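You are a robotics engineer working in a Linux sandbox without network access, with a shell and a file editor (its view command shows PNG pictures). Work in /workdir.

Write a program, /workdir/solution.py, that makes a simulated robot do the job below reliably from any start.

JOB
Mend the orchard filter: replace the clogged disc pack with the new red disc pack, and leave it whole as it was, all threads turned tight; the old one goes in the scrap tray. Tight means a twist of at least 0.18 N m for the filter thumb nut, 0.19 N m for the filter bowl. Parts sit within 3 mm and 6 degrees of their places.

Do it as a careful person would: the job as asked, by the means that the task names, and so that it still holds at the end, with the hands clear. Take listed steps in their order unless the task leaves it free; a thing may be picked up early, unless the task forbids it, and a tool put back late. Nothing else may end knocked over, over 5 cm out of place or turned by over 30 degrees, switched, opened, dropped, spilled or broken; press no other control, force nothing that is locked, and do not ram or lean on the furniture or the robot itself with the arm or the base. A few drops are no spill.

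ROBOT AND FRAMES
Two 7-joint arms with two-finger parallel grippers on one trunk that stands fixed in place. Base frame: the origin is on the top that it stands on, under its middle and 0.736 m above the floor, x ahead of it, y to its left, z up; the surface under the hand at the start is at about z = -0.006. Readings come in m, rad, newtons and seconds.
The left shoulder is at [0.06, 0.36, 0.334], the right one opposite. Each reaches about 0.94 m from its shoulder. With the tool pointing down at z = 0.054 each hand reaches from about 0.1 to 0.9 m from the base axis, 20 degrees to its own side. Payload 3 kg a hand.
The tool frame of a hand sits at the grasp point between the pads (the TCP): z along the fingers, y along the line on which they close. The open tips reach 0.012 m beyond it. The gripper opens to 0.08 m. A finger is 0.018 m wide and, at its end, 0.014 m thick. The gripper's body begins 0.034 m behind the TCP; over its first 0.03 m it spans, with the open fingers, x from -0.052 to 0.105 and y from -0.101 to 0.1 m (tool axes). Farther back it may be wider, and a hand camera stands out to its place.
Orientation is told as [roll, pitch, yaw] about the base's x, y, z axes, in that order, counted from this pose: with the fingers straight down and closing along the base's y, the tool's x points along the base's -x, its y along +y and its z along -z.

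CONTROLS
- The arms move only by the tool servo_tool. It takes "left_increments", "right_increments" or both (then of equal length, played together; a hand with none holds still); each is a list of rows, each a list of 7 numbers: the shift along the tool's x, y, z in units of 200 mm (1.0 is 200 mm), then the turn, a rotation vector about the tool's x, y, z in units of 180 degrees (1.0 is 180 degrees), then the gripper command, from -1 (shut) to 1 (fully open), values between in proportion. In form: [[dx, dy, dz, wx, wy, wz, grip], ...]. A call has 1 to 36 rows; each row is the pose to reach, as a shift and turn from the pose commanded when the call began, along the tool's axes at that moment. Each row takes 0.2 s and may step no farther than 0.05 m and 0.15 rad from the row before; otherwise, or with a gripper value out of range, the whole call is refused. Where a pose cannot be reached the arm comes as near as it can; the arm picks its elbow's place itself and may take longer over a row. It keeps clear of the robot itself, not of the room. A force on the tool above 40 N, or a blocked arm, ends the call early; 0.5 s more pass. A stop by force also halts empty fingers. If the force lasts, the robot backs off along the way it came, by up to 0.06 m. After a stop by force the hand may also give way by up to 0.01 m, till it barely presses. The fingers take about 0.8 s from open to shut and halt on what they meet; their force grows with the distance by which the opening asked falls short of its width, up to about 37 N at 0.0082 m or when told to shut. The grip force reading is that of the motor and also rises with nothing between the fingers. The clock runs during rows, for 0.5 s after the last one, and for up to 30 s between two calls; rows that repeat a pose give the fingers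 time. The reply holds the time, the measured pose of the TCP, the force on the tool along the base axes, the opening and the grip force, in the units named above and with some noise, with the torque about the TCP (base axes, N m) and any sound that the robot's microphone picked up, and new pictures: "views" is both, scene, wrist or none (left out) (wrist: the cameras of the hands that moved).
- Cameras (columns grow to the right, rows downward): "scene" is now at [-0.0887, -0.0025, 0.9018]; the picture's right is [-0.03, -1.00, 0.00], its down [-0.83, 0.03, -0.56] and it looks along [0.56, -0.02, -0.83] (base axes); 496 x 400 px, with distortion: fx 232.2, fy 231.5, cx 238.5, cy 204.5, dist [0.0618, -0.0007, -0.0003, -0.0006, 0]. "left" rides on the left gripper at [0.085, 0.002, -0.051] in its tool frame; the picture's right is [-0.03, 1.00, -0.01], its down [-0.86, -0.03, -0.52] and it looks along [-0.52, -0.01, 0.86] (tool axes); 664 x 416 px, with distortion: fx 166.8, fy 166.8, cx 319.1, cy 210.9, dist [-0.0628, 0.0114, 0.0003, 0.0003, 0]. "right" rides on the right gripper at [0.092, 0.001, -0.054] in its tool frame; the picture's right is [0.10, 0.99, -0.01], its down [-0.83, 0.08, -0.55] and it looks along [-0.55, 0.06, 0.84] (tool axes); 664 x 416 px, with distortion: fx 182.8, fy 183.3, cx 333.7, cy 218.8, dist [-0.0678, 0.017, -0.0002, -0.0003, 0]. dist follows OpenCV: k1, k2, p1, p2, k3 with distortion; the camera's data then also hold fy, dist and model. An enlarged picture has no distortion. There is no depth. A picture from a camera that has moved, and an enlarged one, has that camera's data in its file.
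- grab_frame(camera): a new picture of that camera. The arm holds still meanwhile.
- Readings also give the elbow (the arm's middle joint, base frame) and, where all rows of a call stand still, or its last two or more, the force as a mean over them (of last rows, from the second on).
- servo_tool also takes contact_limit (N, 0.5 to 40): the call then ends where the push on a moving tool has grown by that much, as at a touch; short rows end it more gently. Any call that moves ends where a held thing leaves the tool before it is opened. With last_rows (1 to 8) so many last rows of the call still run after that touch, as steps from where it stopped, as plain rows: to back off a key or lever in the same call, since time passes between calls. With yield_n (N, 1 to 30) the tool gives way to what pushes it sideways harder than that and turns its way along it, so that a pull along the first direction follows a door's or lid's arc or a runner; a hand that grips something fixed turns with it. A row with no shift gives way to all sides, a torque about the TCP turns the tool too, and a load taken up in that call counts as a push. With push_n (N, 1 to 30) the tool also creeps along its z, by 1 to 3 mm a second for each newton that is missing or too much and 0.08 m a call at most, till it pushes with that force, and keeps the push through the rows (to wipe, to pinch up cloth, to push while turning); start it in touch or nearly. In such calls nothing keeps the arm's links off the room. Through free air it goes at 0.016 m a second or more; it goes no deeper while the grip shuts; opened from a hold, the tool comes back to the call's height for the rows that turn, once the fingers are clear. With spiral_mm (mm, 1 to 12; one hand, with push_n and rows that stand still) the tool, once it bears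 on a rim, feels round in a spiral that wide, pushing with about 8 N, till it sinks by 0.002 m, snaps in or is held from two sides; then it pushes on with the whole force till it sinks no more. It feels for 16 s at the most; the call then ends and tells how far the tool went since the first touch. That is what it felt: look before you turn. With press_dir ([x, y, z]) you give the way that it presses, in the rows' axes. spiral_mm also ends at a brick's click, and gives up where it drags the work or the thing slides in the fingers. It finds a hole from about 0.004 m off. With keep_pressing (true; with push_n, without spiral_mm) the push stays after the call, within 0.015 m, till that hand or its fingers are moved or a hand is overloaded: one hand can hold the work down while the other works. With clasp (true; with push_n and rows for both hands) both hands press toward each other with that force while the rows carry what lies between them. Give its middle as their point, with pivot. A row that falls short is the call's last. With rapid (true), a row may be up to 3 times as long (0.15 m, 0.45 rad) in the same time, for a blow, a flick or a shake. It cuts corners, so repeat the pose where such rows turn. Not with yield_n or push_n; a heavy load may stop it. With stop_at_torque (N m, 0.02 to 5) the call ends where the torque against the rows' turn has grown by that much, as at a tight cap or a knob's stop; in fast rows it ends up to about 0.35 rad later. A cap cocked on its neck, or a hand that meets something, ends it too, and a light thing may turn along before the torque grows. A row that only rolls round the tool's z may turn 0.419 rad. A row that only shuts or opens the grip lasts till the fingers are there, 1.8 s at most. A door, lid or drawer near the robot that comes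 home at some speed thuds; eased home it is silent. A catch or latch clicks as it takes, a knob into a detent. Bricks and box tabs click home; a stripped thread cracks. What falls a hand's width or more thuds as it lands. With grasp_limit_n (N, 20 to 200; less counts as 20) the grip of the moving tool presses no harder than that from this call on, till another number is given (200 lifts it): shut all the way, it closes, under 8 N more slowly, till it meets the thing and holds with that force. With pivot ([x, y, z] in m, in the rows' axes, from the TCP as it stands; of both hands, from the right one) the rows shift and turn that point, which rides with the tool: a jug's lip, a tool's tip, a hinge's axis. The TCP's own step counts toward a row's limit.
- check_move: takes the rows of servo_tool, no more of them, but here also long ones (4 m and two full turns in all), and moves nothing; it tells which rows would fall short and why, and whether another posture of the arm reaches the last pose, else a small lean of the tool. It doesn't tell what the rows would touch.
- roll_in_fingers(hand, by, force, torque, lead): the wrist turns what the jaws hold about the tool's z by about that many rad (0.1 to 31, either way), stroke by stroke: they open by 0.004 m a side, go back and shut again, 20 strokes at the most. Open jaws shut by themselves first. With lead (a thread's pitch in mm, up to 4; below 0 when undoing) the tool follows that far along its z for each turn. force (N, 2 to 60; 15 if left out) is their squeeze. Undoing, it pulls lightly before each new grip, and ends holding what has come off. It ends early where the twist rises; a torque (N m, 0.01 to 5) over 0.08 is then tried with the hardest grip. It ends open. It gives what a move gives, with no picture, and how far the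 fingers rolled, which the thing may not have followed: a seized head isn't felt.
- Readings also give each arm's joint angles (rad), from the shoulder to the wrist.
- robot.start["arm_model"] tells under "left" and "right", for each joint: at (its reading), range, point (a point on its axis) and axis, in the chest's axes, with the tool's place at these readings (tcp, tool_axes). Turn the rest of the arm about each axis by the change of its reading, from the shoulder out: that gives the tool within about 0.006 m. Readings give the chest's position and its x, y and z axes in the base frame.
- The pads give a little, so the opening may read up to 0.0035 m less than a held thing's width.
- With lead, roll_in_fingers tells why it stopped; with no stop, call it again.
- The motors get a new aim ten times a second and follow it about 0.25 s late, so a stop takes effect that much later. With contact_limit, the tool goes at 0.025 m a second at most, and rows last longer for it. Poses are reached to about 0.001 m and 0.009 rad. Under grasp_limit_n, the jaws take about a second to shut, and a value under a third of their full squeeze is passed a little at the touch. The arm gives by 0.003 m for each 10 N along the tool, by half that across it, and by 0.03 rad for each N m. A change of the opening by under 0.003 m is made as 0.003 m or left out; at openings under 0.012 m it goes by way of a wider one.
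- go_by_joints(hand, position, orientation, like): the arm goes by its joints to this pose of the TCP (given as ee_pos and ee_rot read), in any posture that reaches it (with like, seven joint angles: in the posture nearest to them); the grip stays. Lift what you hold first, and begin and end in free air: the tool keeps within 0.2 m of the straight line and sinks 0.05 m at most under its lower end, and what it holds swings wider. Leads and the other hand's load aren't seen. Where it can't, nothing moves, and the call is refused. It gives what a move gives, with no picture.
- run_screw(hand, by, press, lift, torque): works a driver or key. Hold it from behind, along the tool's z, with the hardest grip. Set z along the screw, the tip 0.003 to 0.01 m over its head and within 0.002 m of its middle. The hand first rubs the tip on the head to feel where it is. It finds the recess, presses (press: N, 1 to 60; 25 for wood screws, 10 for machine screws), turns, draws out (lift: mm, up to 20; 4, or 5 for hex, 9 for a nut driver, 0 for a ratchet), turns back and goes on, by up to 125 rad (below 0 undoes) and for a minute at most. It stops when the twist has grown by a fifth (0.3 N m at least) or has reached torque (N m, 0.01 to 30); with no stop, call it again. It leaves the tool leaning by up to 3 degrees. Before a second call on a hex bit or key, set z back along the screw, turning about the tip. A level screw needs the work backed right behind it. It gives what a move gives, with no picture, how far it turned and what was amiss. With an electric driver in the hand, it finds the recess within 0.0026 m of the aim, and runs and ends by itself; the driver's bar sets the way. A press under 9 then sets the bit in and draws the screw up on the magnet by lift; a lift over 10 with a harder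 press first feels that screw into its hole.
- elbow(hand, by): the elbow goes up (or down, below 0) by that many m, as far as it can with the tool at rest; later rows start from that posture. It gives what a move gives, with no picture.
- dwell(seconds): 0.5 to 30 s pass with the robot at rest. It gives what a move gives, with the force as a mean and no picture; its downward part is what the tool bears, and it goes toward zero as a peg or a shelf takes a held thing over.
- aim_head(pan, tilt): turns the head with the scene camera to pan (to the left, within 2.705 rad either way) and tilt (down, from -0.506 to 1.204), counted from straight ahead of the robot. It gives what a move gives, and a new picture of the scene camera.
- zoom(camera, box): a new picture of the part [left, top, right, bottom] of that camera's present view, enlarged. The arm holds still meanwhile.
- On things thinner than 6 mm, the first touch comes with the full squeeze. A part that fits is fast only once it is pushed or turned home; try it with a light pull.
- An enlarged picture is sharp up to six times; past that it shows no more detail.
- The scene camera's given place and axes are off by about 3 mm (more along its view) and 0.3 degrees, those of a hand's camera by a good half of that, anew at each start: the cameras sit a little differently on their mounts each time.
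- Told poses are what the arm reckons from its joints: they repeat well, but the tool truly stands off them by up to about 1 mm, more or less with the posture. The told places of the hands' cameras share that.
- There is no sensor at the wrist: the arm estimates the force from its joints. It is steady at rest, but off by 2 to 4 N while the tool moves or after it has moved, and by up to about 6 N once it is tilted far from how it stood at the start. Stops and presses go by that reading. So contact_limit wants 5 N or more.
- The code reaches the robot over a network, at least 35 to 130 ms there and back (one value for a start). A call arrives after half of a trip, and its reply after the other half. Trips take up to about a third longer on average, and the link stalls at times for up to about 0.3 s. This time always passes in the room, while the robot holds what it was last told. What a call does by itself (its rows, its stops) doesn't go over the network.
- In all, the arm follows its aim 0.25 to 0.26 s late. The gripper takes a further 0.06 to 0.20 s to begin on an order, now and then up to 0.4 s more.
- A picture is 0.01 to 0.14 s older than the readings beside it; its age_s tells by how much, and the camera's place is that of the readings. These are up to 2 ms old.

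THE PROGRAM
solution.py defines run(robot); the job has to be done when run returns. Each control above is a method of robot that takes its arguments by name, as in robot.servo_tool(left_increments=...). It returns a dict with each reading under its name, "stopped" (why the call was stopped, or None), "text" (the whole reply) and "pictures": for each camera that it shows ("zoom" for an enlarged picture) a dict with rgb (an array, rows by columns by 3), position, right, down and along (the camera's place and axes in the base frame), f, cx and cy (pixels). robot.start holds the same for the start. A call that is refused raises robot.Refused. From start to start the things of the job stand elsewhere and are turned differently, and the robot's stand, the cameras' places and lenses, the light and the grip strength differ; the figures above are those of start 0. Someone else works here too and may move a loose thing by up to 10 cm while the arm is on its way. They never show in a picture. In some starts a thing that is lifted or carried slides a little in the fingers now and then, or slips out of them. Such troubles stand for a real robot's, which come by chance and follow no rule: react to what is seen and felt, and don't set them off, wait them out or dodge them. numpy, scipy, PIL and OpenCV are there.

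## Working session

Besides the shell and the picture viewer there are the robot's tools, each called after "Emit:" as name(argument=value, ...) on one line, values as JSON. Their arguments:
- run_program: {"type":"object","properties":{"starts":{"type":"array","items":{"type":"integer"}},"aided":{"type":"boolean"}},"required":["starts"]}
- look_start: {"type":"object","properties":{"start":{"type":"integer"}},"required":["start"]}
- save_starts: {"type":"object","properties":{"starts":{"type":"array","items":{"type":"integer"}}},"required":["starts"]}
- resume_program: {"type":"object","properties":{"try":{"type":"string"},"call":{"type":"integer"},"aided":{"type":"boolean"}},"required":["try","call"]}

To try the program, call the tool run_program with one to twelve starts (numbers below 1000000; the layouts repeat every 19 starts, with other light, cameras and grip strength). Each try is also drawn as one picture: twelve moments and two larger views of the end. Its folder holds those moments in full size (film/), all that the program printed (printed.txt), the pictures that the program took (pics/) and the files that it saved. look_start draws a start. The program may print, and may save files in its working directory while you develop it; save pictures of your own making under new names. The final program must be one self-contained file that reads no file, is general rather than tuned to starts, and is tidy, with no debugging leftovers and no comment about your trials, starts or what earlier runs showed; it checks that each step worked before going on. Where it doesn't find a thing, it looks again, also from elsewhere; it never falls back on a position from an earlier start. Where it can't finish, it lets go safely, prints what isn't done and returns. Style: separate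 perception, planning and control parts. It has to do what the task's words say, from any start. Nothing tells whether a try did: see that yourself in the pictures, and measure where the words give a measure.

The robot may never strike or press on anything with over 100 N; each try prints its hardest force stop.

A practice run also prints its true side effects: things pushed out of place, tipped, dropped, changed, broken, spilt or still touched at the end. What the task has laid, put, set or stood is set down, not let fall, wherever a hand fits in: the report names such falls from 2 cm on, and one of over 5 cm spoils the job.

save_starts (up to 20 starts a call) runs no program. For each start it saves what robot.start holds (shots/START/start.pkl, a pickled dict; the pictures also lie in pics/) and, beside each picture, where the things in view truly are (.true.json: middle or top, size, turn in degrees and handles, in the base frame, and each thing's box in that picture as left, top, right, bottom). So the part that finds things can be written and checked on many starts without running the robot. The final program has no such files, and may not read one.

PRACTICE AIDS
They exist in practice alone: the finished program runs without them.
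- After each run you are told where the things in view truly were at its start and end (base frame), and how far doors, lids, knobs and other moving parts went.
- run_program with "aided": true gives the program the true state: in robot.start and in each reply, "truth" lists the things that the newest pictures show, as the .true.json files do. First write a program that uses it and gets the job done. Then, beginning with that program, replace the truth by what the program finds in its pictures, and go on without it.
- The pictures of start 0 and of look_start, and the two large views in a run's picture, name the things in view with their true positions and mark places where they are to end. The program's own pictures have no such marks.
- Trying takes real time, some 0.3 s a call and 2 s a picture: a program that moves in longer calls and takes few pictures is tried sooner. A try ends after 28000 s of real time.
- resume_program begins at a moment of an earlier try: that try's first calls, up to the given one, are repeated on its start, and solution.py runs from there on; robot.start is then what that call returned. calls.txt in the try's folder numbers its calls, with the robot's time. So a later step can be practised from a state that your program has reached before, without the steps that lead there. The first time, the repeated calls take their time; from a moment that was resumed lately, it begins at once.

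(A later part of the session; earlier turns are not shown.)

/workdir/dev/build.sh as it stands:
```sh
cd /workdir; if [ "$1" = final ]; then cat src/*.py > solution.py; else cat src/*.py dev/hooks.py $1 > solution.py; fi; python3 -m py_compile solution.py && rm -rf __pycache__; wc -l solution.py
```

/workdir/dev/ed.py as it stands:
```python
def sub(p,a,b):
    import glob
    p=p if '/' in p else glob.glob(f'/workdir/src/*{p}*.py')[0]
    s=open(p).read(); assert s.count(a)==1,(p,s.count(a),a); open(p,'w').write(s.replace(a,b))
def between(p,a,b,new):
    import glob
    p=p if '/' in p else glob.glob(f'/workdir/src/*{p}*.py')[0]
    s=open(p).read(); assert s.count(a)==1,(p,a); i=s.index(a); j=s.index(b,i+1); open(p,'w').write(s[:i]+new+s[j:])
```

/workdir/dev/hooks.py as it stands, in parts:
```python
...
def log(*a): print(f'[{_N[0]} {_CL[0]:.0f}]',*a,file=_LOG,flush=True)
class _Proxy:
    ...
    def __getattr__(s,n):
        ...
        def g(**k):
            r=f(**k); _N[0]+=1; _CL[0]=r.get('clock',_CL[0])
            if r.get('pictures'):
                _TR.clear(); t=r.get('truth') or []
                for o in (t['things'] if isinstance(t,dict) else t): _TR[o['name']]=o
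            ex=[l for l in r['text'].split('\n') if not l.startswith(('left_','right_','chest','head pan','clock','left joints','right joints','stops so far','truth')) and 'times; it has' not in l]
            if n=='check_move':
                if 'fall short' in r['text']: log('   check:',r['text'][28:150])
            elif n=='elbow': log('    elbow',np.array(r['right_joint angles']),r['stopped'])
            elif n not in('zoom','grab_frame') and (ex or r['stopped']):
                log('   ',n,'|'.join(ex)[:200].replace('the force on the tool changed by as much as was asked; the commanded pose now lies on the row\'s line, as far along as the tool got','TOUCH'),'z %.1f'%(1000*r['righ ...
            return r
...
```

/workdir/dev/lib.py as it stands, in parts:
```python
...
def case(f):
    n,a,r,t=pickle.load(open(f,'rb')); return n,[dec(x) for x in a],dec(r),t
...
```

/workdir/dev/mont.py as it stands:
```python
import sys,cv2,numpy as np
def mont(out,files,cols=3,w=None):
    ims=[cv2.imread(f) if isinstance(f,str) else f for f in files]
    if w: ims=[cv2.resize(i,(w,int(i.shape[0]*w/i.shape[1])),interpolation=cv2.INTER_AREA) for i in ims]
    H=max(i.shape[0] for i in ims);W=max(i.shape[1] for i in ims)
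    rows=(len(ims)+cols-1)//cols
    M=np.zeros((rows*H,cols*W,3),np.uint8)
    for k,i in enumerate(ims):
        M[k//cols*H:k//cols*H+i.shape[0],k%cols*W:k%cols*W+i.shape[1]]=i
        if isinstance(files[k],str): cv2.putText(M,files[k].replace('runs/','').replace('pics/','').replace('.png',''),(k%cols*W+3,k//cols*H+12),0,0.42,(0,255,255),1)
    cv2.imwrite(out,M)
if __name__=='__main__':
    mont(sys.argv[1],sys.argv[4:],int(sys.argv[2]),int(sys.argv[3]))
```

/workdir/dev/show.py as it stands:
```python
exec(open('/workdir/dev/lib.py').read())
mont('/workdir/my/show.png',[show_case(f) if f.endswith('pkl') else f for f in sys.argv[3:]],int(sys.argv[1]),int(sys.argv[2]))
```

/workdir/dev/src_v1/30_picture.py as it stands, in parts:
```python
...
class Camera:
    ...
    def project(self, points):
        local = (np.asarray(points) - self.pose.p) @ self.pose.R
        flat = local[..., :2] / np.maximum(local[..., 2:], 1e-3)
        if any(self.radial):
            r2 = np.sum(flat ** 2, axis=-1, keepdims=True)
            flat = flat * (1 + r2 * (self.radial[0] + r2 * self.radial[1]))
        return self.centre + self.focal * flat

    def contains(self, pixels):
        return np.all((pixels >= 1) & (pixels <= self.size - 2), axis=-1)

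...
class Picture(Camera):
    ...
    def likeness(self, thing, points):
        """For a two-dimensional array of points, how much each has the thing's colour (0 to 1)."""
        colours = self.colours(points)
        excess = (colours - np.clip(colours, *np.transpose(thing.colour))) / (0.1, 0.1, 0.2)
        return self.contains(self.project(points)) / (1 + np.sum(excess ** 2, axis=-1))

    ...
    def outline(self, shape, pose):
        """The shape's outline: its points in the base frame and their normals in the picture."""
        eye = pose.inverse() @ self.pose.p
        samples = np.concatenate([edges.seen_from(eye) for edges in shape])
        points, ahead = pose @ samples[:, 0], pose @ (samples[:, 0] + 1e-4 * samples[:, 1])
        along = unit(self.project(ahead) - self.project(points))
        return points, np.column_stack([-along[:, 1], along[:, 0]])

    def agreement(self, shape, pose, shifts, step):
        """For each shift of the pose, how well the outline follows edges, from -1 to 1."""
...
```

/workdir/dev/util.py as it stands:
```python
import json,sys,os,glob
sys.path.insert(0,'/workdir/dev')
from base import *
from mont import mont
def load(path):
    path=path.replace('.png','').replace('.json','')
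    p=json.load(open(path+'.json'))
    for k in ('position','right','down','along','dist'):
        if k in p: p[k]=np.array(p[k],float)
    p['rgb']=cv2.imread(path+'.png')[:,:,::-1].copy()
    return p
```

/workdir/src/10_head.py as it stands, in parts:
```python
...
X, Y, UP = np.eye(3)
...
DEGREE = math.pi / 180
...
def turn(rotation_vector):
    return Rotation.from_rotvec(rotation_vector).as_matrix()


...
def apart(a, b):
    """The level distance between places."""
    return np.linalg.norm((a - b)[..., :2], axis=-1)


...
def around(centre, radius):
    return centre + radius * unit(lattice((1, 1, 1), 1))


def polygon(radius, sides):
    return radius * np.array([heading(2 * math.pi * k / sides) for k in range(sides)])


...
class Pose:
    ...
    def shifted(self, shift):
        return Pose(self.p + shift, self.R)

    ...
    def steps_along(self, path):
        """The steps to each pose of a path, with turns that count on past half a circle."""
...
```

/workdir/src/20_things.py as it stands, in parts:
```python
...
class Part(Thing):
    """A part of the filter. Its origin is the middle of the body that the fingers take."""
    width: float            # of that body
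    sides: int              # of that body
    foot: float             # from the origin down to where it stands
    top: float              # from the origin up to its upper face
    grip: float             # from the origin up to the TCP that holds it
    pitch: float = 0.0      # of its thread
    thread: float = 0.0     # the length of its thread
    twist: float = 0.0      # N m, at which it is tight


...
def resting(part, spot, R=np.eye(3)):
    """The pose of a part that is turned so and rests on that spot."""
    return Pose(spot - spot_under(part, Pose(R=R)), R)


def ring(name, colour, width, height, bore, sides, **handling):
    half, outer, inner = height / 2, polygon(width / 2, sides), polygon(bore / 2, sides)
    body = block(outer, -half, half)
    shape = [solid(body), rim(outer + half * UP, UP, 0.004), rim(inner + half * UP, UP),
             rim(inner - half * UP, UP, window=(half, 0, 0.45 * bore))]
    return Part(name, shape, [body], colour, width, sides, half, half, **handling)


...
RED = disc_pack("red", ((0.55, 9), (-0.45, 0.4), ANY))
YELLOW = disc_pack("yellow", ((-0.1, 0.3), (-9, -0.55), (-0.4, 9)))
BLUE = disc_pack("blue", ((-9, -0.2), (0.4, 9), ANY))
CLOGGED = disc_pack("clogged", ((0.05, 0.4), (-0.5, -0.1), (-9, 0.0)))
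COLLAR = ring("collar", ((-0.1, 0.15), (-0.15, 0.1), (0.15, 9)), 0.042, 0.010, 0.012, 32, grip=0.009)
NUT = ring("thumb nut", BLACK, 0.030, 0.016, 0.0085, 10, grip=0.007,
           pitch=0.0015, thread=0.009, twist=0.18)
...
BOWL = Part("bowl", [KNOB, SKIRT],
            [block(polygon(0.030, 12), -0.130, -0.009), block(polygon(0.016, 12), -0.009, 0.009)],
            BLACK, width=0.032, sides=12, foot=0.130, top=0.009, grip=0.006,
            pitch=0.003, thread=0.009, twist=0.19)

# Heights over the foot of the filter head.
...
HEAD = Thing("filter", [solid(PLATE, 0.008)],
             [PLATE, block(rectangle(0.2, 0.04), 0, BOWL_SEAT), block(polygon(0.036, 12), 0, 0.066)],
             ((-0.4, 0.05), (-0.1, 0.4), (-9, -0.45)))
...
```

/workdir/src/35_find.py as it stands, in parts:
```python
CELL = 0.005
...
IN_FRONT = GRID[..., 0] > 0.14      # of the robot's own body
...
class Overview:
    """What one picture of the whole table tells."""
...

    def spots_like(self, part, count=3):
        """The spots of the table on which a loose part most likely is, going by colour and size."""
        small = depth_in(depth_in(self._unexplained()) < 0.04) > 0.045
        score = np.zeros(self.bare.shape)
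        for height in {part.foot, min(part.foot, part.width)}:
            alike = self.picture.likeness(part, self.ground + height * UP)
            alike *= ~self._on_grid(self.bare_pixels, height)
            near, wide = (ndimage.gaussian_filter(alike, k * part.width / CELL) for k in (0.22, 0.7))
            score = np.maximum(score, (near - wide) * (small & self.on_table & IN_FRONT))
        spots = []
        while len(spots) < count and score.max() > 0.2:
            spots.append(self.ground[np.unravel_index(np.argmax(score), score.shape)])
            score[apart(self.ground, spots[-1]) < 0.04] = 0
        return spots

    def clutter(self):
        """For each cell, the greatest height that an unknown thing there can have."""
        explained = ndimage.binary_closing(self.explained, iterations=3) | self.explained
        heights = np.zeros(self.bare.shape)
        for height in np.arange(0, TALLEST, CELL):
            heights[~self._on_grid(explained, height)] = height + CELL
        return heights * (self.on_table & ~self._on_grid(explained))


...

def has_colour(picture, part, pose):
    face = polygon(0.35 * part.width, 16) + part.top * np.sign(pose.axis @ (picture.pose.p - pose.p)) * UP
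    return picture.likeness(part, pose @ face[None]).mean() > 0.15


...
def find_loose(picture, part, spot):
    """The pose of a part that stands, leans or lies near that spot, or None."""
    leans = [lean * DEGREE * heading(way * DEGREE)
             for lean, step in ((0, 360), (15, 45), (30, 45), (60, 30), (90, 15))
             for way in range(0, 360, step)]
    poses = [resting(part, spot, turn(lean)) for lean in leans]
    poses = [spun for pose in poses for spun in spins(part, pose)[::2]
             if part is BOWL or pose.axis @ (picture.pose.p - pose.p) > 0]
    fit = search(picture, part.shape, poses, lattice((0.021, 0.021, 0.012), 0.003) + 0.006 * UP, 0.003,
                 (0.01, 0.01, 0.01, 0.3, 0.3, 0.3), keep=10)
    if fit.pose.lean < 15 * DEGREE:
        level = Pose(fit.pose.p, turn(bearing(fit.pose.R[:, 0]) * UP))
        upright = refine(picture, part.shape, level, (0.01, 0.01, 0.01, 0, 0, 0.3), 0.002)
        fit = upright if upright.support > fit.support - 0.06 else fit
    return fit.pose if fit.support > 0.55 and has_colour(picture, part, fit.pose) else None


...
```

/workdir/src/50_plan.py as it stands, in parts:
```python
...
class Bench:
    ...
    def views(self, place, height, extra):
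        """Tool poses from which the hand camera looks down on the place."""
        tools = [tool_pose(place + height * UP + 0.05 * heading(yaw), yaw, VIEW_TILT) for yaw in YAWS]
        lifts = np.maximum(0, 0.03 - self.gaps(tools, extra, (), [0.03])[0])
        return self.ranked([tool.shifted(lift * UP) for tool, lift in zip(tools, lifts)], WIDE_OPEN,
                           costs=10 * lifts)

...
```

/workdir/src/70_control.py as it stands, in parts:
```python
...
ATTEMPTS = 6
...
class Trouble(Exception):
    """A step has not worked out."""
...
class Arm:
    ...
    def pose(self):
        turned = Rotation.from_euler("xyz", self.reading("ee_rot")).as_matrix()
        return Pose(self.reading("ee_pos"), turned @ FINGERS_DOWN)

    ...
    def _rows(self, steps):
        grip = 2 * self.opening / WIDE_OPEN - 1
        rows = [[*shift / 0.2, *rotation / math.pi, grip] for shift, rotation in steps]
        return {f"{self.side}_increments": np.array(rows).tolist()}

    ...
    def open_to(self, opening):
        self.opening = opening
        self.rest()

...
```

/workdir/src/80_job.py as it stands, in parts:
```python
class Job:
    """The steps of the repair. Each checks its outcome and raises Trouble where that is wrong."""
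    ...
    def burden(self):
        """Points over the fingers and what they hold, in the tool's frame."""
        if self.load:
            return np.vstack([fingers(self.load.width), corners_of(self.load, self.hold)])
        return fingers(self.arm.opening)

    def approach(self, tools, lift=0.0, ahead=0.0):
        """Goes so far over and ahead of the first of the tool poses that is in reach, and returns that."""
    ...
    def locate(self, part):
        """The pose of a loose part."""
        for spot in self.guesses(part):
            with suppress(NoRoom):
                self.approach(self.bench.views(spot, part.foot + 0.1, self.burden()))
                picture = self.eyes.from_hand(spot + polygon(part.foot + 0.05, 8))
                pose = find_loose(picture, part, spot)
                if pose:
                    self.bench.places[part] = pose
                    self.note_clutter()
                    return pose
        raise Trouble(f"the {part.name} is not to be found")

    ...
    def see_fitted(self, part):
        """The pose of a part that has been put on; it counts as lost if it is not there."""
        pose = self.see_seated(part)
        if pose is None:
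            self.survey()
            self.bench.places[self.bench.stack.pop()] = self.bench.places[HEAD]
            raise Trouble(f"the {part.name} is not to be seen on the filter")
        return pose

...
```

```bash
cd /workdir && cat > /tmp/e.py <<'EOF'
exec(open('/workdir/dev/ed.py').read())
sub('job','''self.approach(self.bench.views(spot, part.foot + 0.1, self.burden()))''','''self.approach(self.bench.views(spot, part.foot + 0.1, self.burden()), ahead=0.6 * part.foot)''')
sub('job','''self.bench.places[self.bench.stack.pop()] = self.bench.places[HEAD]''','''self.bench.places[part] = resting(self.bench.stack.pop(), self.bench.places[HEAD].p)''')
sub('/workdir/dev/hooks.py','''elif n=='elbow': log(''','''elif n in('elbow','go_by_joints'): log(n,''')
EOF
python3 /tmp/e.py
cat > dev/x_drop.py <<'EOF'
_rng=None; _DROP={}
_ap=Job.approach
def _approach(s,*a,**k):
    if s.load and _DROP.get(s.load.name) and _DROP[s.load.name].pop(0):
        def follow(path,**o):
            del s.arm.follow
            n=int(_rng.integers(1,max(2,min(len(path),9)))); part=path[:n+2]
            rows=s.arm._rows(s.arm.aim.steps_along(part))
            for r in rows['right_increments'][n-1:]: r[6]=1.0
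            s.arm.reply=s.arm.robot.servo_tool(**rows); s.arm.aim=part[-1]; s.arm.open_to(0.08); s.arm.open_to(0)
            log('DROPPED',s.load.name,np.round(1000*s.arm.aim.p)); raise Trouble('dev drop')
        s.arm.follow=follow
    return _ap(s,*a,**k)
Job.approach=_approach
EOF
cat > dev/x_bowl.py <<'EOF'
def _steps(s):
    global _rng; _rng=np.random.default_rng(int(abs(s.arm.pose.p.sum())*1e6)); _DROP['bowl']=[1]
    yield 'ready',s.get_ready
    yield 'remove',partial(s.remove,BOWL)
    yield 'fetch',partial(s.fetch,BOWL)
Job.steps=_steps; ATTEMPTS=4
EOF
sh dev/build.sh "dev/x_drop.py dev/x_bowl.py"
```

```text
1567 solution.py
```

Emit:
run_program(starts=[0,1,2,4,6,9,10,13], aided=true)

```text
start 0: the program ran to its end; ended at 170 s after 114 calls; force stops 0; side effects: none; picture: runs/025_start0/film.png
truly, at the start (base frame, m): filter head middle [0.483, -0.097, 0.073], turned 63.0 degrees; red disc pack middle [0.483, -0.333, 0.013], turned 76.0 degrees; yellow disc pack middle [0.483, -0.097, 0.095], turned 63.0 degrees; blue disc pack middle [0.483, -0.097, 0.117], turned 63.0 degrees; filter collar middle [0.483, -0.097, 0.133], turned 63.0 degrees; filter thumb nut middle [0.483, -0.097, 0.149], turned 52.0 degrees; filter bowl middle [0.483, -0.097, 0.12], turned 63.0 degrees; clogged disc pack middle [0.483, -0.097, 0.073], turned 63.0 degrees; filter scrap top [0.532, 0.11, -0.002], turned 92.0 degrees; filter spares board middle [0.538, -0.293, 0.003], turned 39.0 degrees
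truly, at the end (base frame, m): filter head middle [0.483, -0.097, 0.073], turned 63.0 degrees; red disc pack middle [0.483, -0.333, 0.013], turned 76.0 degrees; yellow disc pack middle [0.483, -0.097, 0.095], turned 63.0 degrees; blue disc pack middle [0.483, -0.097, 0.117], turned 63.0 degrees; filter collar middle [0.483, -0.097, 0.133], turned 63.0 degrees; filter thumb nut middle [0.483, -0.097, 0.149], turned 52.0 degrees; filter bowl middle [0.359, 0.241, 0.064], turned 55.0 degrees; clogged disc pack middle [0.483, -0.097, 0.073], turned 63.0 degrees; filter scrap top [0.532, 0.11, -0.002], turned 92.0 degrees; orange t-shirt middle [0.201, -0.621, 0.03], its own corners (two of the hem, then the upper outer ends) [[0.271, -0.623, 0.002], [0.213, -0.622, 0.002], [0.174, -0.524, 0.001], [0.254, -0.712, 0.001]], the middle of its top edge [0.097, -0.603, 0.002], 22% lying open
Trying again, since dev drop.
The filter is mended, and the clogged pack is in the tray.

start 1: the program ran to its end; ended at 595 s after 421 calls; force stops 0; side effects: none; picture: runs/025_start1/film.png
truly, at the start (base frame, m): filter head middle [0.49, -0.037, 0.078], turned 129.0 degrees; red disc pack middle [0.525, -0.292, 0.018], turned 100.0 degrees; yellow disc pack middle [0.49, -0.037, 0.1], turned 129.0 degrees; blue disc pack middle [0.49, -0.037, 0.122], turned 129.0 degrees; filter collar middle [0.49, -0.037, 0.138], turned 129.0 degrees; filter thumb nut middle [0.49, -0.037, 0.153], turned -101.0 degrees; filter bowl middle [0.49, -0.037, 0.127], turned -21.0 degrees; clogged disc pack middle [0.49, -0.037, 0.078], turned 129.0 degrees; filter scrap top [0.405, 0.178, 0.003], turned 92.0 degrees; filter spares board middle [0.536, -0.327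, 0.008], turned 107.0 degrees
truly, at the end (base frame, m): filter head middle [0.49, -0.037, 0.078], turned 129.0 degrees; red disc pack middle [0.525, -0.292, 0.018], turned 100.0 degrees; yellow disc pack middle [0.49, -0.037, 0.1], turned 129.0 degrees; blue disc pack middle [0.49, -0.037, 0.122], turned 129.0 degrees; filter collar middle [0.49, -0.037, 0.138], turned 129.0 degrees; filter thumb nut middle [0.49, -0.037, 0.153], turned -101.0 degrees; filter bowl middle [0.477, -0.175, 0.028], turned 43.0 degrees; clogged disc pack middle [0.49, -0.037, 0.078], turned 129.0 degrees; filter scrap top [0.405, 0.178, 0.003], turned 92.0 degrees; orange t-shirt middle [0.308, -0.594, 0.037], its own corners (two of the hem, then the upper outer ends) [[0.373, -0.578, 0.007], [0.319, -0.594, 0.007], [0.255, -0.509, 0.006], [0.378, -0.657, 0.006]], the middle of its top edge [0.205, -0.606, 0.007], 21% lying open; small wash basket middle [0.302, -0.586, 0.032], turned 103.0 degrees
Trying again, since dev drop.
Trying again, since the bowl is not to be found.
Trying again, since the bowl is not to be found.
The filter is not mended: could not remove, since the bowl is not to be found.

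start 2: the program ran to its end; ended at 502 s after 358 calls; force stops 0; side effects: none; picture: runs/025_start2/film.png
truly, at the start (base frame, m): filter head middle [0.519, -0.046, 0.077], turned 117.0 degrees; red disc pack middle [0.526, -0.272, 0.016], turned 106.0 degrees; yellow disc pack middle [0.519, -0.046, 0.1], turned 117.0 degrees; blue disc pack middle [0.519, -0.046, 0.122], turned 117.0 degrees; filter collar middle [0.519, -0.046, 0.138], turned 117.0 degrees; filter thumb nut middle [0.519, -0.046, 0.15], turned 117.0 degrees; filter bowl middle [0.519, -0.046, 0.125], turned -150.0 degrees; clogged disc pack middle [0.519, -0.046, 0.078], turned 117.0 degrees; filter scrap top [0.485, 0.227, 0.003], turned 108.0 degrees; scrap tray middle [0.485, 0.227, 0.014], turned 108.0 degrees
truly, at the end (base frame, m): filter head middle [0.519, -0.046, 0.077], turned 117.0 degrees; red disc pack middle [0.526, -0.272, 0.016], turned 106.0 degrees; yellow disc pack middle [0.519, -0.046, 0.1], turned 117.0 degrees; blue disc pack middle [0.519, -0.046, 0.122], turned 117.0 degrees; filter collar middle [0.519, -0.046, 0.138], turned 117.0 degrees; filter thumb nut middle [0.519, -0.046, 0.15], turned 117.0 degrees; filter bowl middle [0.433, -0.22, 0.034], turned 51.0 degrees; clogged disc pack middle [0.519, -0.046, 0.078], turned 117.0 degrees; filter scrap top [0.485, 0.227, 0.003], turned 108.0 degrees; orange t-shirt middle [0.275, -0.551, 0.035], its own corners (two of the hem, then the upper outer ends) [[0.344, -0.541, 0.006], [0.287, -0.551, 0.006], [0.231, -0.46, 0.006], [0.342, -0.626, 0.006]], the middle of its top edge [0.17, -0.551, 0.006], 22% lying open; small wash basket middle [0.277, -0.546, 0.032], turned 97.0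 degrees
Trying again, since dev drop.
Trying again, since the bowl is not to be found.
Trying again, since the bowl is not to be found.
The filter is not mended: could not remove, since the bowl is not where it was.

start 4: the program ran to its end; ended at 618 s after 473 calls; force stops 0; side effects: none; picture: runs/025_start4/film.png
truly, at the start (base frame, m): filter head middle [0.592, -0.045, 0.071], turned 101.0 degrees; red disc pack middle [0.506, -0.27, 0.01], turned 92.0 degrees; yellow disc pack middle [0.592, -0.045, 0.094], turned 101.0 degrees; blue disc pack middle [0.592, -0.045, 0.116], turned 101.0 degrees; filter collar middle [0.592, -0.045, 0.132], turned 101.0 degrees; filter thumb nut middle [0.592, -0.045, 0.146], turned -54.0 degrees; filter bowl middle [0.592, -0.045, 0.119], turned 101.0 degrees; clogged disc pack middle [0.592, -0.045, 0.072], turned 101.0 degrees; filter scrap top [0.461, 0.184, -0.003], turned 111.0 degrees; filter spares board middle [0.587, -0.242, 0.002], turned 144.0 degrees
truly, at the end (base frame, m): filter head middle [0.592, -0.045, 0.071], turned 101.0 degrees; red disc pack middle [0.506, -0.27, 0.01], turned 92.0 degrees; yellow disc pack middle [0.593, -0.045, 0.094], turned 101.0 degrees; blue disc pack middle [0.593, -0.045, 0.116], turned 101.0 degrees; filter collar middle [0.593, -0.045, 0.132], turned 101.0 degrees; filter thumb nut middle [0.592, -0.045, 0.146], turned -54.0 degrees; filter bowl middle [0.385, -0.267, 0.022], turned -133.0 degrees; clogged disc pack middle [0.593, -0.045, 0.072], turned 101.0 degrees; filter scrap top [0.461, 0.184, -0.003], turned 111.0 degrees; orange t-shirt middle [0.299, -0.586, 0.031], its own corners (two of the hem, then the upper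 outer ends) [[0.365, -0.571, 0.001], [0.311, -0.586, 0.001], [0.247, -0.5, 0.0], [0.369, -0.65, 0.0]], the middle of its top edge [0.196, -0.597, 0.001], 21% lying open; small wash basket middle [0.294, -0.577, 0.026], turned 102.0 degrees
Trying again, since dev drop.
Trying again, since the bowl is not to be found.
Trying again, since the bowl is not to be found.
The filter is not mended: could not remove, since the bowl is not to be found.

start 6: the program ran to its end; ended at 589 s after 450 calls; force stops 0; side effects: none; picture: runs/025_start6/film.png
truly, at the start (base frame, m): filter head middle [0.401, -0.093, 0.071], turned 106.0 degrees; red disc pack middle [0.557, -0.252, 0.004], turned 118.0 degrees; yellow disc pack middle [0.401, -0.093, 0.094], turned 106.0 degrees; blue disc pack middle [0.401, -0.093, 0.116], turned 106.0 degrees; filter collar middle [0.401, -0.093, 0.132], turned 106.0 degrees; filter thumb nut middle [0.401, -0.093, 0.146], turned 104.0 degrees; filter bowl middle [0.401, -0.093, 0.119], turned 106.0 degrees; clogged disc pack middle [0.401, -0.093, 0.072], turned 106.0 degrees; filter scrap top [0.395, 0.149, -0.003], turned 103.0 degrees; filter spares board middle [0.508, -0.336, 0.002], turned 122.0 degrees; scrap tray middle [0.395, 0.149, 0.008], turned 103.0 degrees
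truly, at the end (base frame, m): filter head middle [0.401, -0.093, 0.071], turned 106.0 degrees; red disc pack middle [0.557, -0.252, 0.004], turned 118.0 degrees; yellow disc pack middle [0.401, -0.093, 0.094], turned 106.0 degrees; blue disc pack middle [0.401, -0.094, 0.116], turned 106.0 degrees; filter collar middle [0.401, -0.094, 0.132], turned 106.0 degrees; filter thumb nut middle [0.401, -0.093, 0.146], turned 104.0 degrees; filter bowl middle [0.498, -0.027, 0.028], turned 121.0 degrees; clogged disc pack middle [0.401, -0.093, 0.072], turned 106.0 degrees; filter scrap top [0.395, 0.149, -0.003], turned 103.0 degrees; orange t-shirt middle [0.286, -0.603, 0.031], its own corners (two of the hem, then the upper outer ends) [[0.351, -0.588, 0.001], [0.297, -0.603, 0.001], [0.234, -0.517, 0.0], [0.355, -0.667, 0.0]], the middle of its top edge [0.182, -0.613, 0.001], 21% lying open; small wash basket middle [0.28, -0.594, 0.026], turned 102.0 degrees
Trying again, since dev drop.
Trying again, since the bowl is not to be found.
Trying again, since the bowl is not to be found.
The filter is not mended: could not remove, since the bowl is not to be found.

start 9: the program ran to its end; ended at 655 s after 589 calls; force stops 0; side effects: none; picture: runs/025_start9/film.png
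truly, at the start (base frame, m): filter head middle [0.472, 0.09, 0.078], turned 157.0 degrees; red disc pack middle [0.607, -0.072, 0.019], turned 152.0 degrees; yellow disc pack middle [0.472, 0.09, 0.101], turned 157.0 degrees; blue disc pack middle [0.472, 0.09, 0.123], turned 157.0 degrees; filter collar middle [0.472, 0.09, 0.139], turned 157.0 degrees; filter thumb nut middle [0.472, 0.09, 0.152], turned -74.0 degrees; filter bowl middle [0.472, 0.09, 0.127], turned -43.0 degrees; clogged disc pack middle [0.472, 0.09, 0.079], turned 157.0 degrees; filter scrap top [0.193, 0.159, 0.004], turned 131.0 degrees; filter spares board middle [0.645, -0.101, 0.009], turned 170.0 degrees
truly, at the end (base frame, m): filter head middle [0.472, 0.09, 0.078], turned 157.0 degrees; red disc pack middle [0.607, -0.072, 0.019], turned 152.0 degrees; yellow disc pack middle [0.472, 0.09, 0.101], turned 157.0 degrees; blue disc pack middle [0.472, 0.09, 0.123], turned 157.0 degrees; filter collar middle [0.472, 0.09, 0.139], turned 157.0 degrees; filter thumb nut middle [0.472, 0.09, 0.152], turned -74.0 degrees; filter bowl middle [0.274, 0.072, 0.038], turned -151.0 degrees; clogged disc pack middle [0.472, 0.09, 0.079], turned 157.0 degrees; filter scrap top [0.189, 0.162, 0.004], turned 132.0 degrees; orange t-shirt middle [0.602, -0.489, 0.037], its own corners (two of the hem, then the upper outer ends) [[0.641, -0.434, 0.007], [0.611, -0.481, 0.007], [0.506, -0.461, 0.007], [0.697, -0.49, 0.007]], the middle of its top edge [0.533, -0.567, 0.008], 21% lying open
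Trying again, since dev drop.
Trying again, since the bowl is not to be found.
Trying again, since the bowl is not to be found.
The filter is not mended: could not remove, since the bowl is not to be found.

start 10: the program ran to its end; ended at 181 s after 112 calls; force stops 0; side effects: none; picture: runs/025_start10/film.png
truly, at the start (base frame, m): filter head middle [0.455, -0.114, 0.074], turned 75.0 degrees; red disc pack middle [0.505, -0.363, 0.015], turned 86.0 degrees; yellow disc pack middle [0.455, -0.114, 0.097], turned 75.0 degrees; blue disc pack middle [0.455, -0.114, 0.119], turned 75.0 degrees; filter collar middle [0.455, -0.114, 0.135], turned 75.0 degrees; filter thumb nut middle [0.455, -0.114, 0.148], turned 75.0 degrees; filter bowl middle [0.455, -0.114, 0.123], turned -119.0 degrees; clogged disc pack middle [0.455, -0.114, 0.075], turned 75.0 degrees; filter scrap top [0.492, 0.155, 0.0], turned 91.0 degrees; scrap tray middle [0.492, 0.155, 0.011], turned 91.0 degrees; filter spares board middle [0.486, -0.302, 0.005], turned 88.0 degrees
truly, at the end (base frame, m): filter head middle [0.455, -0.114, 0.074], turned 75.0 degrees; red disc pack middle [0.505, -0.363, 0.015], turned 86.0 degrees; yellow disc pack middle [0.455, -0.114, 0.097], turned 75.0 degrees; blue disc pack middle [0.455, -0.114, 0.119], turned 75.0 degrees; filter collar middle [0.455, -0.114, 0.135], turned 75.0 degrees; filter thumb nut middle [0.455, -0.114, 0.148], turned 75.0 degrees; filter bowl middle [0.28, 0.241, 0.066], turned 88.0 degrees; clogged disc pack middle [0.455, -0.114, 0.075], turned 75.0 degrees; filter scrap top [0.492, 0.155, 0.0], turned 91.0 degrees; orange t-shirt middle [0.176, -0.629, 0.032], its own corners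 (two of the hem, then the upper outer ends) [[0.245, -0.635, 0.004], [0.187, -0.631, 0.004], [0.155, -0.531, 0.003], [0.223, -0.723, 0.003]], the middle of its top edge [0.073, -0.606, 0.004], 22% lying open
Trying again, since dev drop.
The filter is mended, and the clogged pack is in the tray.

start 13: the program ran to its end; ended at 163 s after 102 calls; force stops 0; side effects: none; picture: runs/025_start13/film.png
truly, at the start (base frame, m): filter head middle [0.411, -0.013, 0.076], turned 150.0 degrees; red disc pack middle [0.516, -0.211, 0.017], turned 134.0 degrees; yellow disc pack middle [0.411, -0.013, 0.099], turned 150.0 degrees; blue disc pack middle [0.411, -0.013, 0.121], turned 150.0 degrees; filter collar middle [0.411, -0.013, 0.137], turned 150.0 degrees; filter thumb nut middle [0.411, -0.013, 0.151], turned -159.0 degrees; filter bowl middle [0.411, -0.013, 0.125], turned 38.0 degrees; clogged disc pack middle [0.411, -0.013, 0.077], turned 150.0 degrees; filter scrap top [0.292, 0.162, 0.002], turned 125.0 degrees; filter spares board middle [0.566, -0.225, 0.007], turned 171.0 degrees; scrap tray middle [0.292, 0.162, 0.013], turned 125.0 degrees
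truly, at the end (base frame, m): filter head middle [0.411, -0.013, 0.076], turned 150.0 degrees; red disc pack middle [0.529, -0.216, 0.017], turned 142.0 degrees; yellow disc pack middle [0.411, -0.013, 0.099], turned 150.0 degrees; blue disc pack middle [0.411, -0.013, 0.121], turned 150.0 degrees; filter collar middle [0.411, -0.013, 0.137], turned 150.0 degrees; filter thumb nut middle [0.411, -0.013, 0.151], turned -159.0 degrees; filter bowl middle [0.477, -0.187, 0.026], turned -14.0 degrees; clogged disc pack middle [0.411, -0.013, 0.077], turned 150.0 degrees; filter scrap top [0.292, 0.162, 0.002], turned 125.0 degrees; orange t-shirt middle [0.528, -0.577, 0.035], its own corners (two of the hem, then the upper outer ends) [[0.576, -0.53, 0.005], [0.538, -0.571, 0.005], [0.439, -0.531, 0.005], [0.621, -0.596, 0.005]], the middle of its top edge [0.445, -0.64, 0.005], 21% lying open; small wash basket middle [0.519, -0.573, 0.031], turned 133.0 degrees
Trying again, since dev drop.
Trying again, since the arm has no room to get there.
Trying again, since the arm has no room to get there.
The filter is not mended: could not remove, since the arm has no room to get there.
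```

```bash
cd /workdir && cat > /tmp/t.py <<'EOF'
exec(open('/workdir/dev/lib.py').read())
fs=[]
for s in (1,2,4,6,9,13):
    L=sorted(glob.glob(f'runs/025_start{s}/f*_find_loose.pkl')); O=[f for f in sorted(glob.glob(f'runs/025_start{s}/f*_overview.pkl')) if f>L[0]]
    fs+=[L[0],O[0] if O else L[1]]
print(' '.join(fs))
EOF
python3 dev/show.py 4 400 $(python3 /tmp/t.py); for s in 1 2 4 6 9 13; do grep -A14 DROPPED runs/025_start$s/dev.log | grep -v "check:"| grep -v "^\S* \S* \(remove\|pick_up\)" | cut -c1-120 | head -8; done
```

```text
[53 95] DROPPED bowl [ 514. -104.  327.]
[53 95] TROUBLE dev drop
[57 101]    at [500. -55. 231.] yaw 105 tilt 30 gaps [165. 165. 149. 131.] q [ 0.2  0.4  0.8  1.9 -0.7  1.4 -0.6]
[59 102]    find_loose bowl [0.41] NONE 2.3s
[60 106] elbow     elbow [ 0.3  0.4  0.6  1.9 -0.6  1.4 -0.6] None
[62 107]    at [488. -60. 261.] yaw 120 tilt 30 gaps [212. 203. 203. 186.] q [ 0.2  0.1  0.6  2.2 -0.6  1.1 -1. ]
[66 111]    at [347.  18. 231.] yaw 105 tilt 30 gaps [103.  78.  48.  13.] q [ 0.5  0.4  0.7  1.9 -0.5  1.4 -0.4]
[68 112]    find_loose bowl [0.41] NONE 2.2s
[58 102] DROPPED bowl [ 538. -133.  325.]
[58 102] TROUBLE dev drop
[62 108]    at [525. -85. 229.] yaw 105 tilt 30 gaps [165. 153. 131. 131.] q [ 0.1  0.5  0.8  1.9 -0.8  1.4 -0.6]
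[64 109]    find_loose bowl [0.42] NONE 2.3s
[65 113] elbow     elbow [ 0.6  0.3  0.3  1.9 -0.5  1.3 -0.8] None
[67 115]    at [525. -85. 259.] yaw 105 tilt 30 gaps [203. 203. 203. 203.] q [ 0.5  0.2  0.2  2.  -0.6  1.2 -0.9]
[71 119]    at [557.  55. 229.] yaw 150 tilt 30 gaps [192. 183. 177. 177.] q [ 0.6  0.4  0.3  1.9 -0.8  1.  -1.2]
[73 120]    find_loose bowl [0.27] NONE 2.4s
[64 108] DROPPED bowl [515. -44. 319.]
[64 108] TROUBLE dev drop
[68 114]    at [490.  -1. 222.] yaw 120 tilt 30 gaps [165. 165. 131. 131.] q [ 0.6  0.4  0.5  1.9 -0.7  1.3 -0.8]
[70 115]    find_loose bowl [0.33] NONE 2.2s
[72 119]    at [490.  -1. 252.] yaw 120 tilt 30 gaps [235. 210. 210. 177.] q [ 0.4  0.2  0.4  2.  -0.6  1.2 -0.9]
[76 123]    at [477. 133. 222.] yaw 165 tilt 30 gaps [183. 158. 123. 108.] q [ 0.6  0.4  0.5  2.  -0.9  1.  -1.2]
[78 123]    find_loose bowl [0.4] NONE 2.1s
[80 128]    at [380.  48. 222.] yaw 120 tilt 30 gaps [108.  83.  83.  63.] q [ 0.7  0.4  0.5  1.9 -0.6  1.3 -0.6]
[52 95] DROPPED bowl [468. -51. 319.]
[52 95] TROUBLE dev drop
[56 101]    at [443.  -7. 223.] yaw 120 tilt 30 gaps [165. 165. 131. 131.] q [ 0.6  0.3  0.4  2.  -0.6  1.2 -0.7]
[58 101]    find_loose bowl [0.46] NONE 2.3s
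[60 105]    at [443.  -7. 253.] yaw 120 tilt 30 gaps [202. 181. 156. 156.] q [ 0.5  0.1  0.4  2.1 -0.6  1.2 -0.9]
[64 109]    at [320.  80. 223.] yaw 90 tilt 30 gaps [143. 120.  83.  50.] q [ 0.8  0.5  0.4  1.6 -0.4  1.6 -0.2]
[66 110]    find_loose bowl [0.5] NONE 2.1s
[68 114]    at [480.  20. 223.] yaw 135 tilt 30 gaps [192. 192. 170. 130.] q [ 0.6  0.3  0.4  2.  -0.7  1.1 -0.9]
[53 98] DROPPED bowl [369.  12. 212.]
[53 98] TROUBLE dev drop
[58 106]    at [344.  55. 231.] yaw 120 tilt 30 gaps [165. 165. 131. 131.] q [ 0.7  0.3  0.6  1.9 -0.6  1.4 -0.6]
[60 106]    find_loose bowl [0.37] NONE 2.4s
[62 111]    at [334.  47. 261.] yaw 135 tilt 30 gaps [165. 165. 156. 156.] q [ 0.6  0.   0.6  2.2 -0.6  1.1 -0.9]
[72 115]    at [300. 135. 231.] yaw 180 tilt 30 gaps [162. 116. 116. 111.] q [ 0.7  0.1  0.7  2.3 -0.8  0.8 -1.2]
[74 116]    find_loose bowl [0.49] NONE 2.3s
[55 97] DROPPED bowl [490. -92. 251.]
[55 97] TROUBLE dev drop
[60 104]    at [478. -44. 230.] yaw 105 tilt 30 gaps [165. 149. 131. 131.] q [ 0.4  0.4  0.6  1.9 -0.6  1.4 -0.6]
[62 105]    find_loose bowl [0.35] NONE 2.3s
[64 109]    at [466. -49. 260.] yaw 120 tilt 30 gaps [203. 203. 195. 162.] q [ 0.3  0.1  0.6  2.2 -0.6  1.1 -0.9]
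[68 112]    at [465.  65. 230.] yaw 135 tilt 30 gaps [192. 182. 182. 182.] q [ 0.5  0.4  0.7  1.9 -0.8  1.3 -0.8]
[70 113]    find_loose bowl [0.34] NONE 2.2s
[72 117]    at [462. 110. 230.] yaw 150 tilt 30 gaps [204. 192. 182. 182.] q [ 0.5  0.4  0.7  1.9 -0.9  1.2 -1. ]
```

View /workdir/my/show.png

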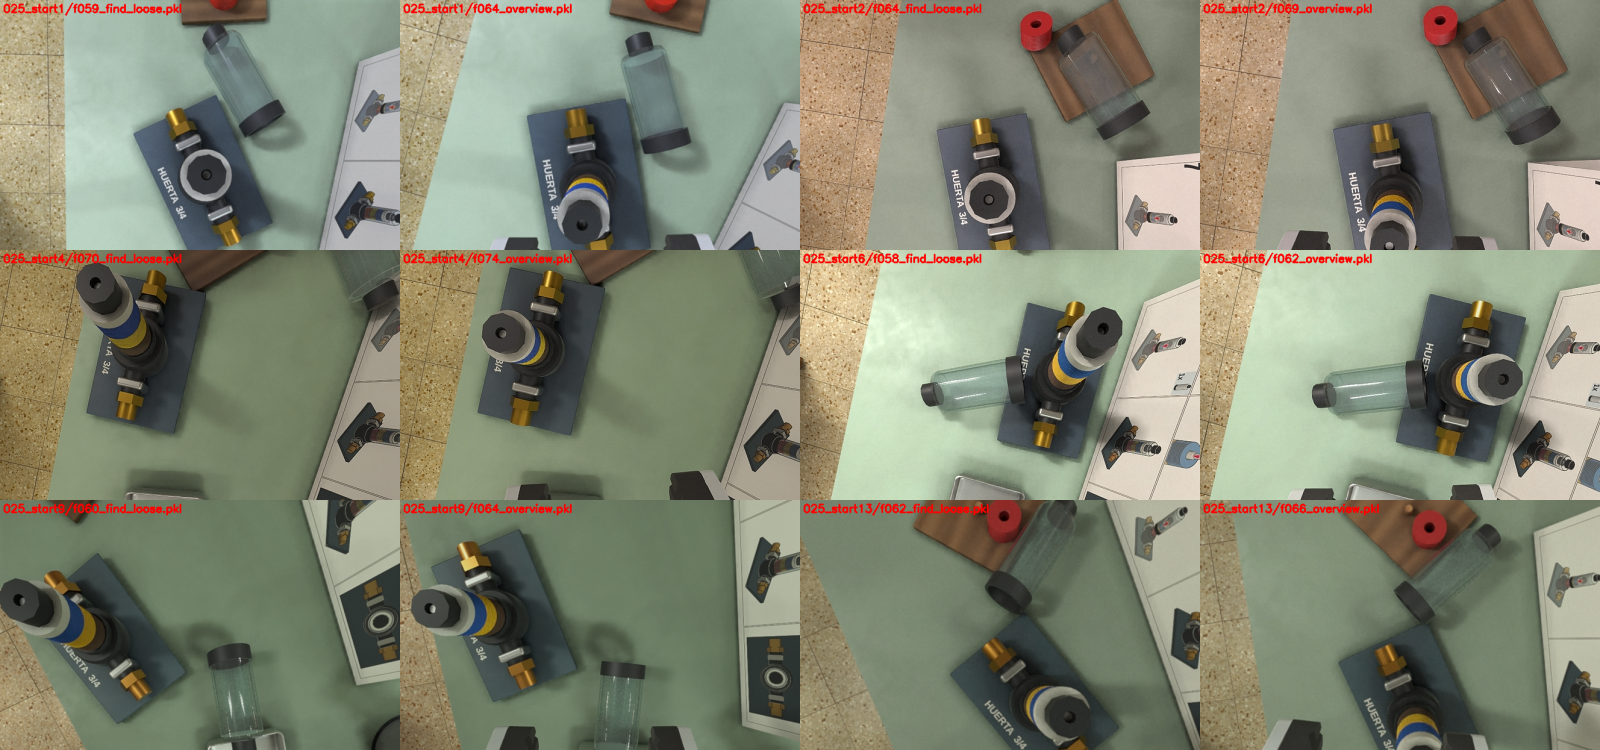

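```bash
cd /workdir && cat > /tmp/e.py <<'EOF'
exec(open('/workdir/dev/ed.py').read())
sub('things','''    grip: float             # from''','''    core: np.ndarray        # points that show its colour from whichever side
    grip: float             # from''')
sub('things','''half, half, **handling)''','''half, half, polygon(0.33 * width, 8), **handling)''')
sub('things','''top=0.009, grip=0.006,
''','''top=0.009, grip=0.006,
            core=np.vstack([polygon(0.011, 8), polygon(0.027, 4) - 0.121 * UP]),
''')
between('find','    def spots_like','    def clutter','''    def sightings(self, part, count=3):
        """The poses in which a loose part most likely stands or lies, going by colour and outline."""
        spots = self.ground[self.on_table & IN_FRONT]
        found = []
        for pose in stances(part, np.zeros(3), [90]):
            alike = self.picture.likeness(part, pose @ part.core + spots[:, None]).mean(axis=1)
            likely = np.argsort(-alike)[:1500]
            scores = alike[likely] * self.picture.agreement(part.shape[:2], pose, spots[likely], CELL)
            found += [(score, pose.shifted(spot)) for score, spot in zip(scores, spots[likely]) if score > LIM]
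        poses = []
        for score, pose in sorted(found, key=lambda entry: -entry[0]):
            if len(poses) < count and all(apart(pose.p, other.p) > 0.03 for other in poses):
                poses.append(pose); pose.score=score
        return poses

''')
sub('find','''def has_colour''','''def stances(part, spot, leans):
    """Poses of the part on the spot: upright, and leaning all round by each of these degrees."""
    return [resting(part, spot), *(resting(part, spot, turn(way)) for lean in leans
                                   for way in polygon(lean * DEGREE, max(8, lean // 4)))]


def has_colour''')
between('find','    leans = [lean * DEGREE','    poses = [spun','')
sub('find','''    poses = [spun for pose in poses for''','''    poses = [spun for pose in stances(part, spot, [15, 30, 60, 90]) for''')
EOF
cp src/35_find.py /tmp/35_old.py; python3 /tmp/e.py
cat > dev/t6.py <<'EOF'
exec(open('/workdir/dev/lib.py').read())
LIM=0.08
N={'collar':'filter collar','thumb nut':'filter thumb nut','bowl':'filter bowl'}
def one(f):
    n,a,r,t=case(f); ov=Overview(*a); out=[]; head=a[0].pose.p[2]>0.8
    for part in (RED,YELLOW,BLUE,CLOGGED,COLLAR,NUT,BOWL):
        if '025' in f and part not in (BOWL,NUT): continue
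        o=t.get(N.get(part.name,part.name)); c=o and np.array(o['centre'])
        there=o is not None and ('filter head' not in t or apart(c,np.array(t['filter head']['centre']))>0.01) and a[0].contains(a[0].project(around(c,0.06 if part is BOWL else 0.02))).all()
        t0=time.process_time(); P=ov.sightings(part); t0=time.process_time()-t0
        hit=[bool(o is not None and apart(p@((part.top-part.foot)/2*UP),c)<0.022) for p in P]
        out.append((f,part.name,head,bool(there),hit,[round(float(getattr(p,'score',0)),2) for p in P],t0))
    return out
from multiprocessing import Pool
F=[f for p in sys.argv[1:] for d in sorted(glob.glob(p)) for f in sorted(glob.glob(d+'/f*_overview.pkl'))[(2 if '025' in d else 1):9]]
R=sum(Pool(2).map(one,F),[])
for n in sorted({r[1] for r in R}):
  for head in (True,False):
    P=[r for r in R if r[1]==n and r[2]==head]; T=[r for r in P if r[3]]
    print(n,'head' if head else 'hand',len(T),'first',sum(r[4][:1]==[True] for r in T),'any',sum(any(r[4]) for r in T),'true sc',np.sort([s for r in T for h,s in zip(r[4],r[5]) if h])[:5],'false',np.sort([s for r in P for h,s in zip(r[4],r[5]) if not h])[::-1][:30:6],'t %.1f'%np.mean([r[6] for r in P]))
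for r in R:
    if r[3] and not any(r[4]): print(r[:3],r[5])
EOF
time OMP_NUM_THREADS=1 python3 dev/t6.py 'runs/02[45]_start*'
```

```text
blue disc pack head 10 first 10 any 10 true sc [0.34 0.43 0.6  0.7  0.73] false [0.19 0.12] t 1.1
blue disc pack hand 0 first 0 any 0 true sc [] false [0.42 0.15] t 0.6
bowl head 17 first 13 any 13 true sc [0.54 0.6  0.64 0.64 0.66] false [0.62 0.56 0.48 0.47 0.46] t 1.6
bowl hand 12 first 3 any 6 true sc [0.28 0.29 0.3  0.32 0.33] false [0.88 0.44 0.42 0.39 0.38] t 0.7
clogged disc pack head 12 first 12 any 12 true sc [0.7  0.72 0.75 0.77 0.78] false [0.62 0.54 0.51 0.51 0.5 ] t 1.2
clogged disc pack hand 1 first 1 any 1 true sc [0.7] false [0.63 0.43 0.39 0.34 0.32] t 0.6
collar head 10 first 10 any 10 true sc [0.63 0.64 0.69 0.76 0.77] false [0.73 0.62 0.61 0.59 0.58] t 1.1
collar hand 1 first 1 any 1 true sc [0.85] false [0.52 0.44 0.35 0.3  0.26] t 0.5
red disc pack head 22 first 22 any 22 true sc [0.18 0.19 0.55 0.56 0.6 ] false [0.6  0.5  0.48 0.46 0.41] t 1.2
red disc pack hand 0 first 0 any 0 true sc [] false [0.32 0.09] t 0.6
thumb nut head 10 first 6 any 6 true sc [0.63 0.74 0.75 0.76 0.79] false [0.76 0.64 0.62 0.6  0.59] t 1.1
thumb nut hand 2 first 2 any 2 true sc [0.66 0.73] false [0.7  0.59 0.56 0.55 0.53] t 0.5
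yellow disc pack head 10 first 10 any 10 true sc [0.7  0.73 0.73 0.75 0.76] false [0.47 0.42 0.4  0.36 0.32] t 1.1
yellow disc pack hand 1 first 1 any 1 true sc [0.82] false [0.46 0.36 0.25 0.16 0.13] t 0.6
('runs/024_start13/f192_overview.pkl', 'thumb nut', np.True_) [0.58, 0.57, 0.57]
('runs/024_start14/f194_overview.pkl', 'thumb nut', np.True_) [0.54, 0.53, 0.52]
('runs/024_start16/f201_overview.pkl', 'thumb nut', np.True_) [0.53, 0.52, 0.47]
('runs/024_start4/f202_overview.pkl', 'thumb nut', np.True_) [0.66, 0.56, 0.53]
('runs/024_start9/f1121_overview.pkl', 'bowl', np.True_) [0.38, 0.37, 0.36]
('runs/025_start1/f064_overview.pkl', 'bowl', np.False_) [0.38, 0.38, 0.32]
('runs/025_start1/f081_overview.pkl', 'bowl', np.True_) [0.47, 0.44, 0.41]
('runs/025_start1/f097_overview.pkl', 'bowl', np.False_) [0.37, 0.36, 0.35]
('runs/025_start2/f085_overview.pkl', 'bowl', np.True_) [0.48, 0.42, 0.41]
('runs/025_start6/f062_overview.pkl', 'bowl', np.False_) [0.42, 0.37, 0.36]
('runs/025_start6/f078_overview.pkl', 'bowl', np.True_) [0.47, 0.46, 0.45]
('runs/025_start6/f103_overview.pkl', 'bowl', np.False_) [0.43, 0.4, 0.38]
('runs/025_start6/f119_overview.pkl', 'bowl', np.False_) [0.27, 0.24, 0.23]
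('runs/025_start6/f135_overview.pkl', 'bowl', np.False_) [0.35, 0.35, 0.34]
real	2m43.545s
user	4m59.241s
sys	0m23.800s
```

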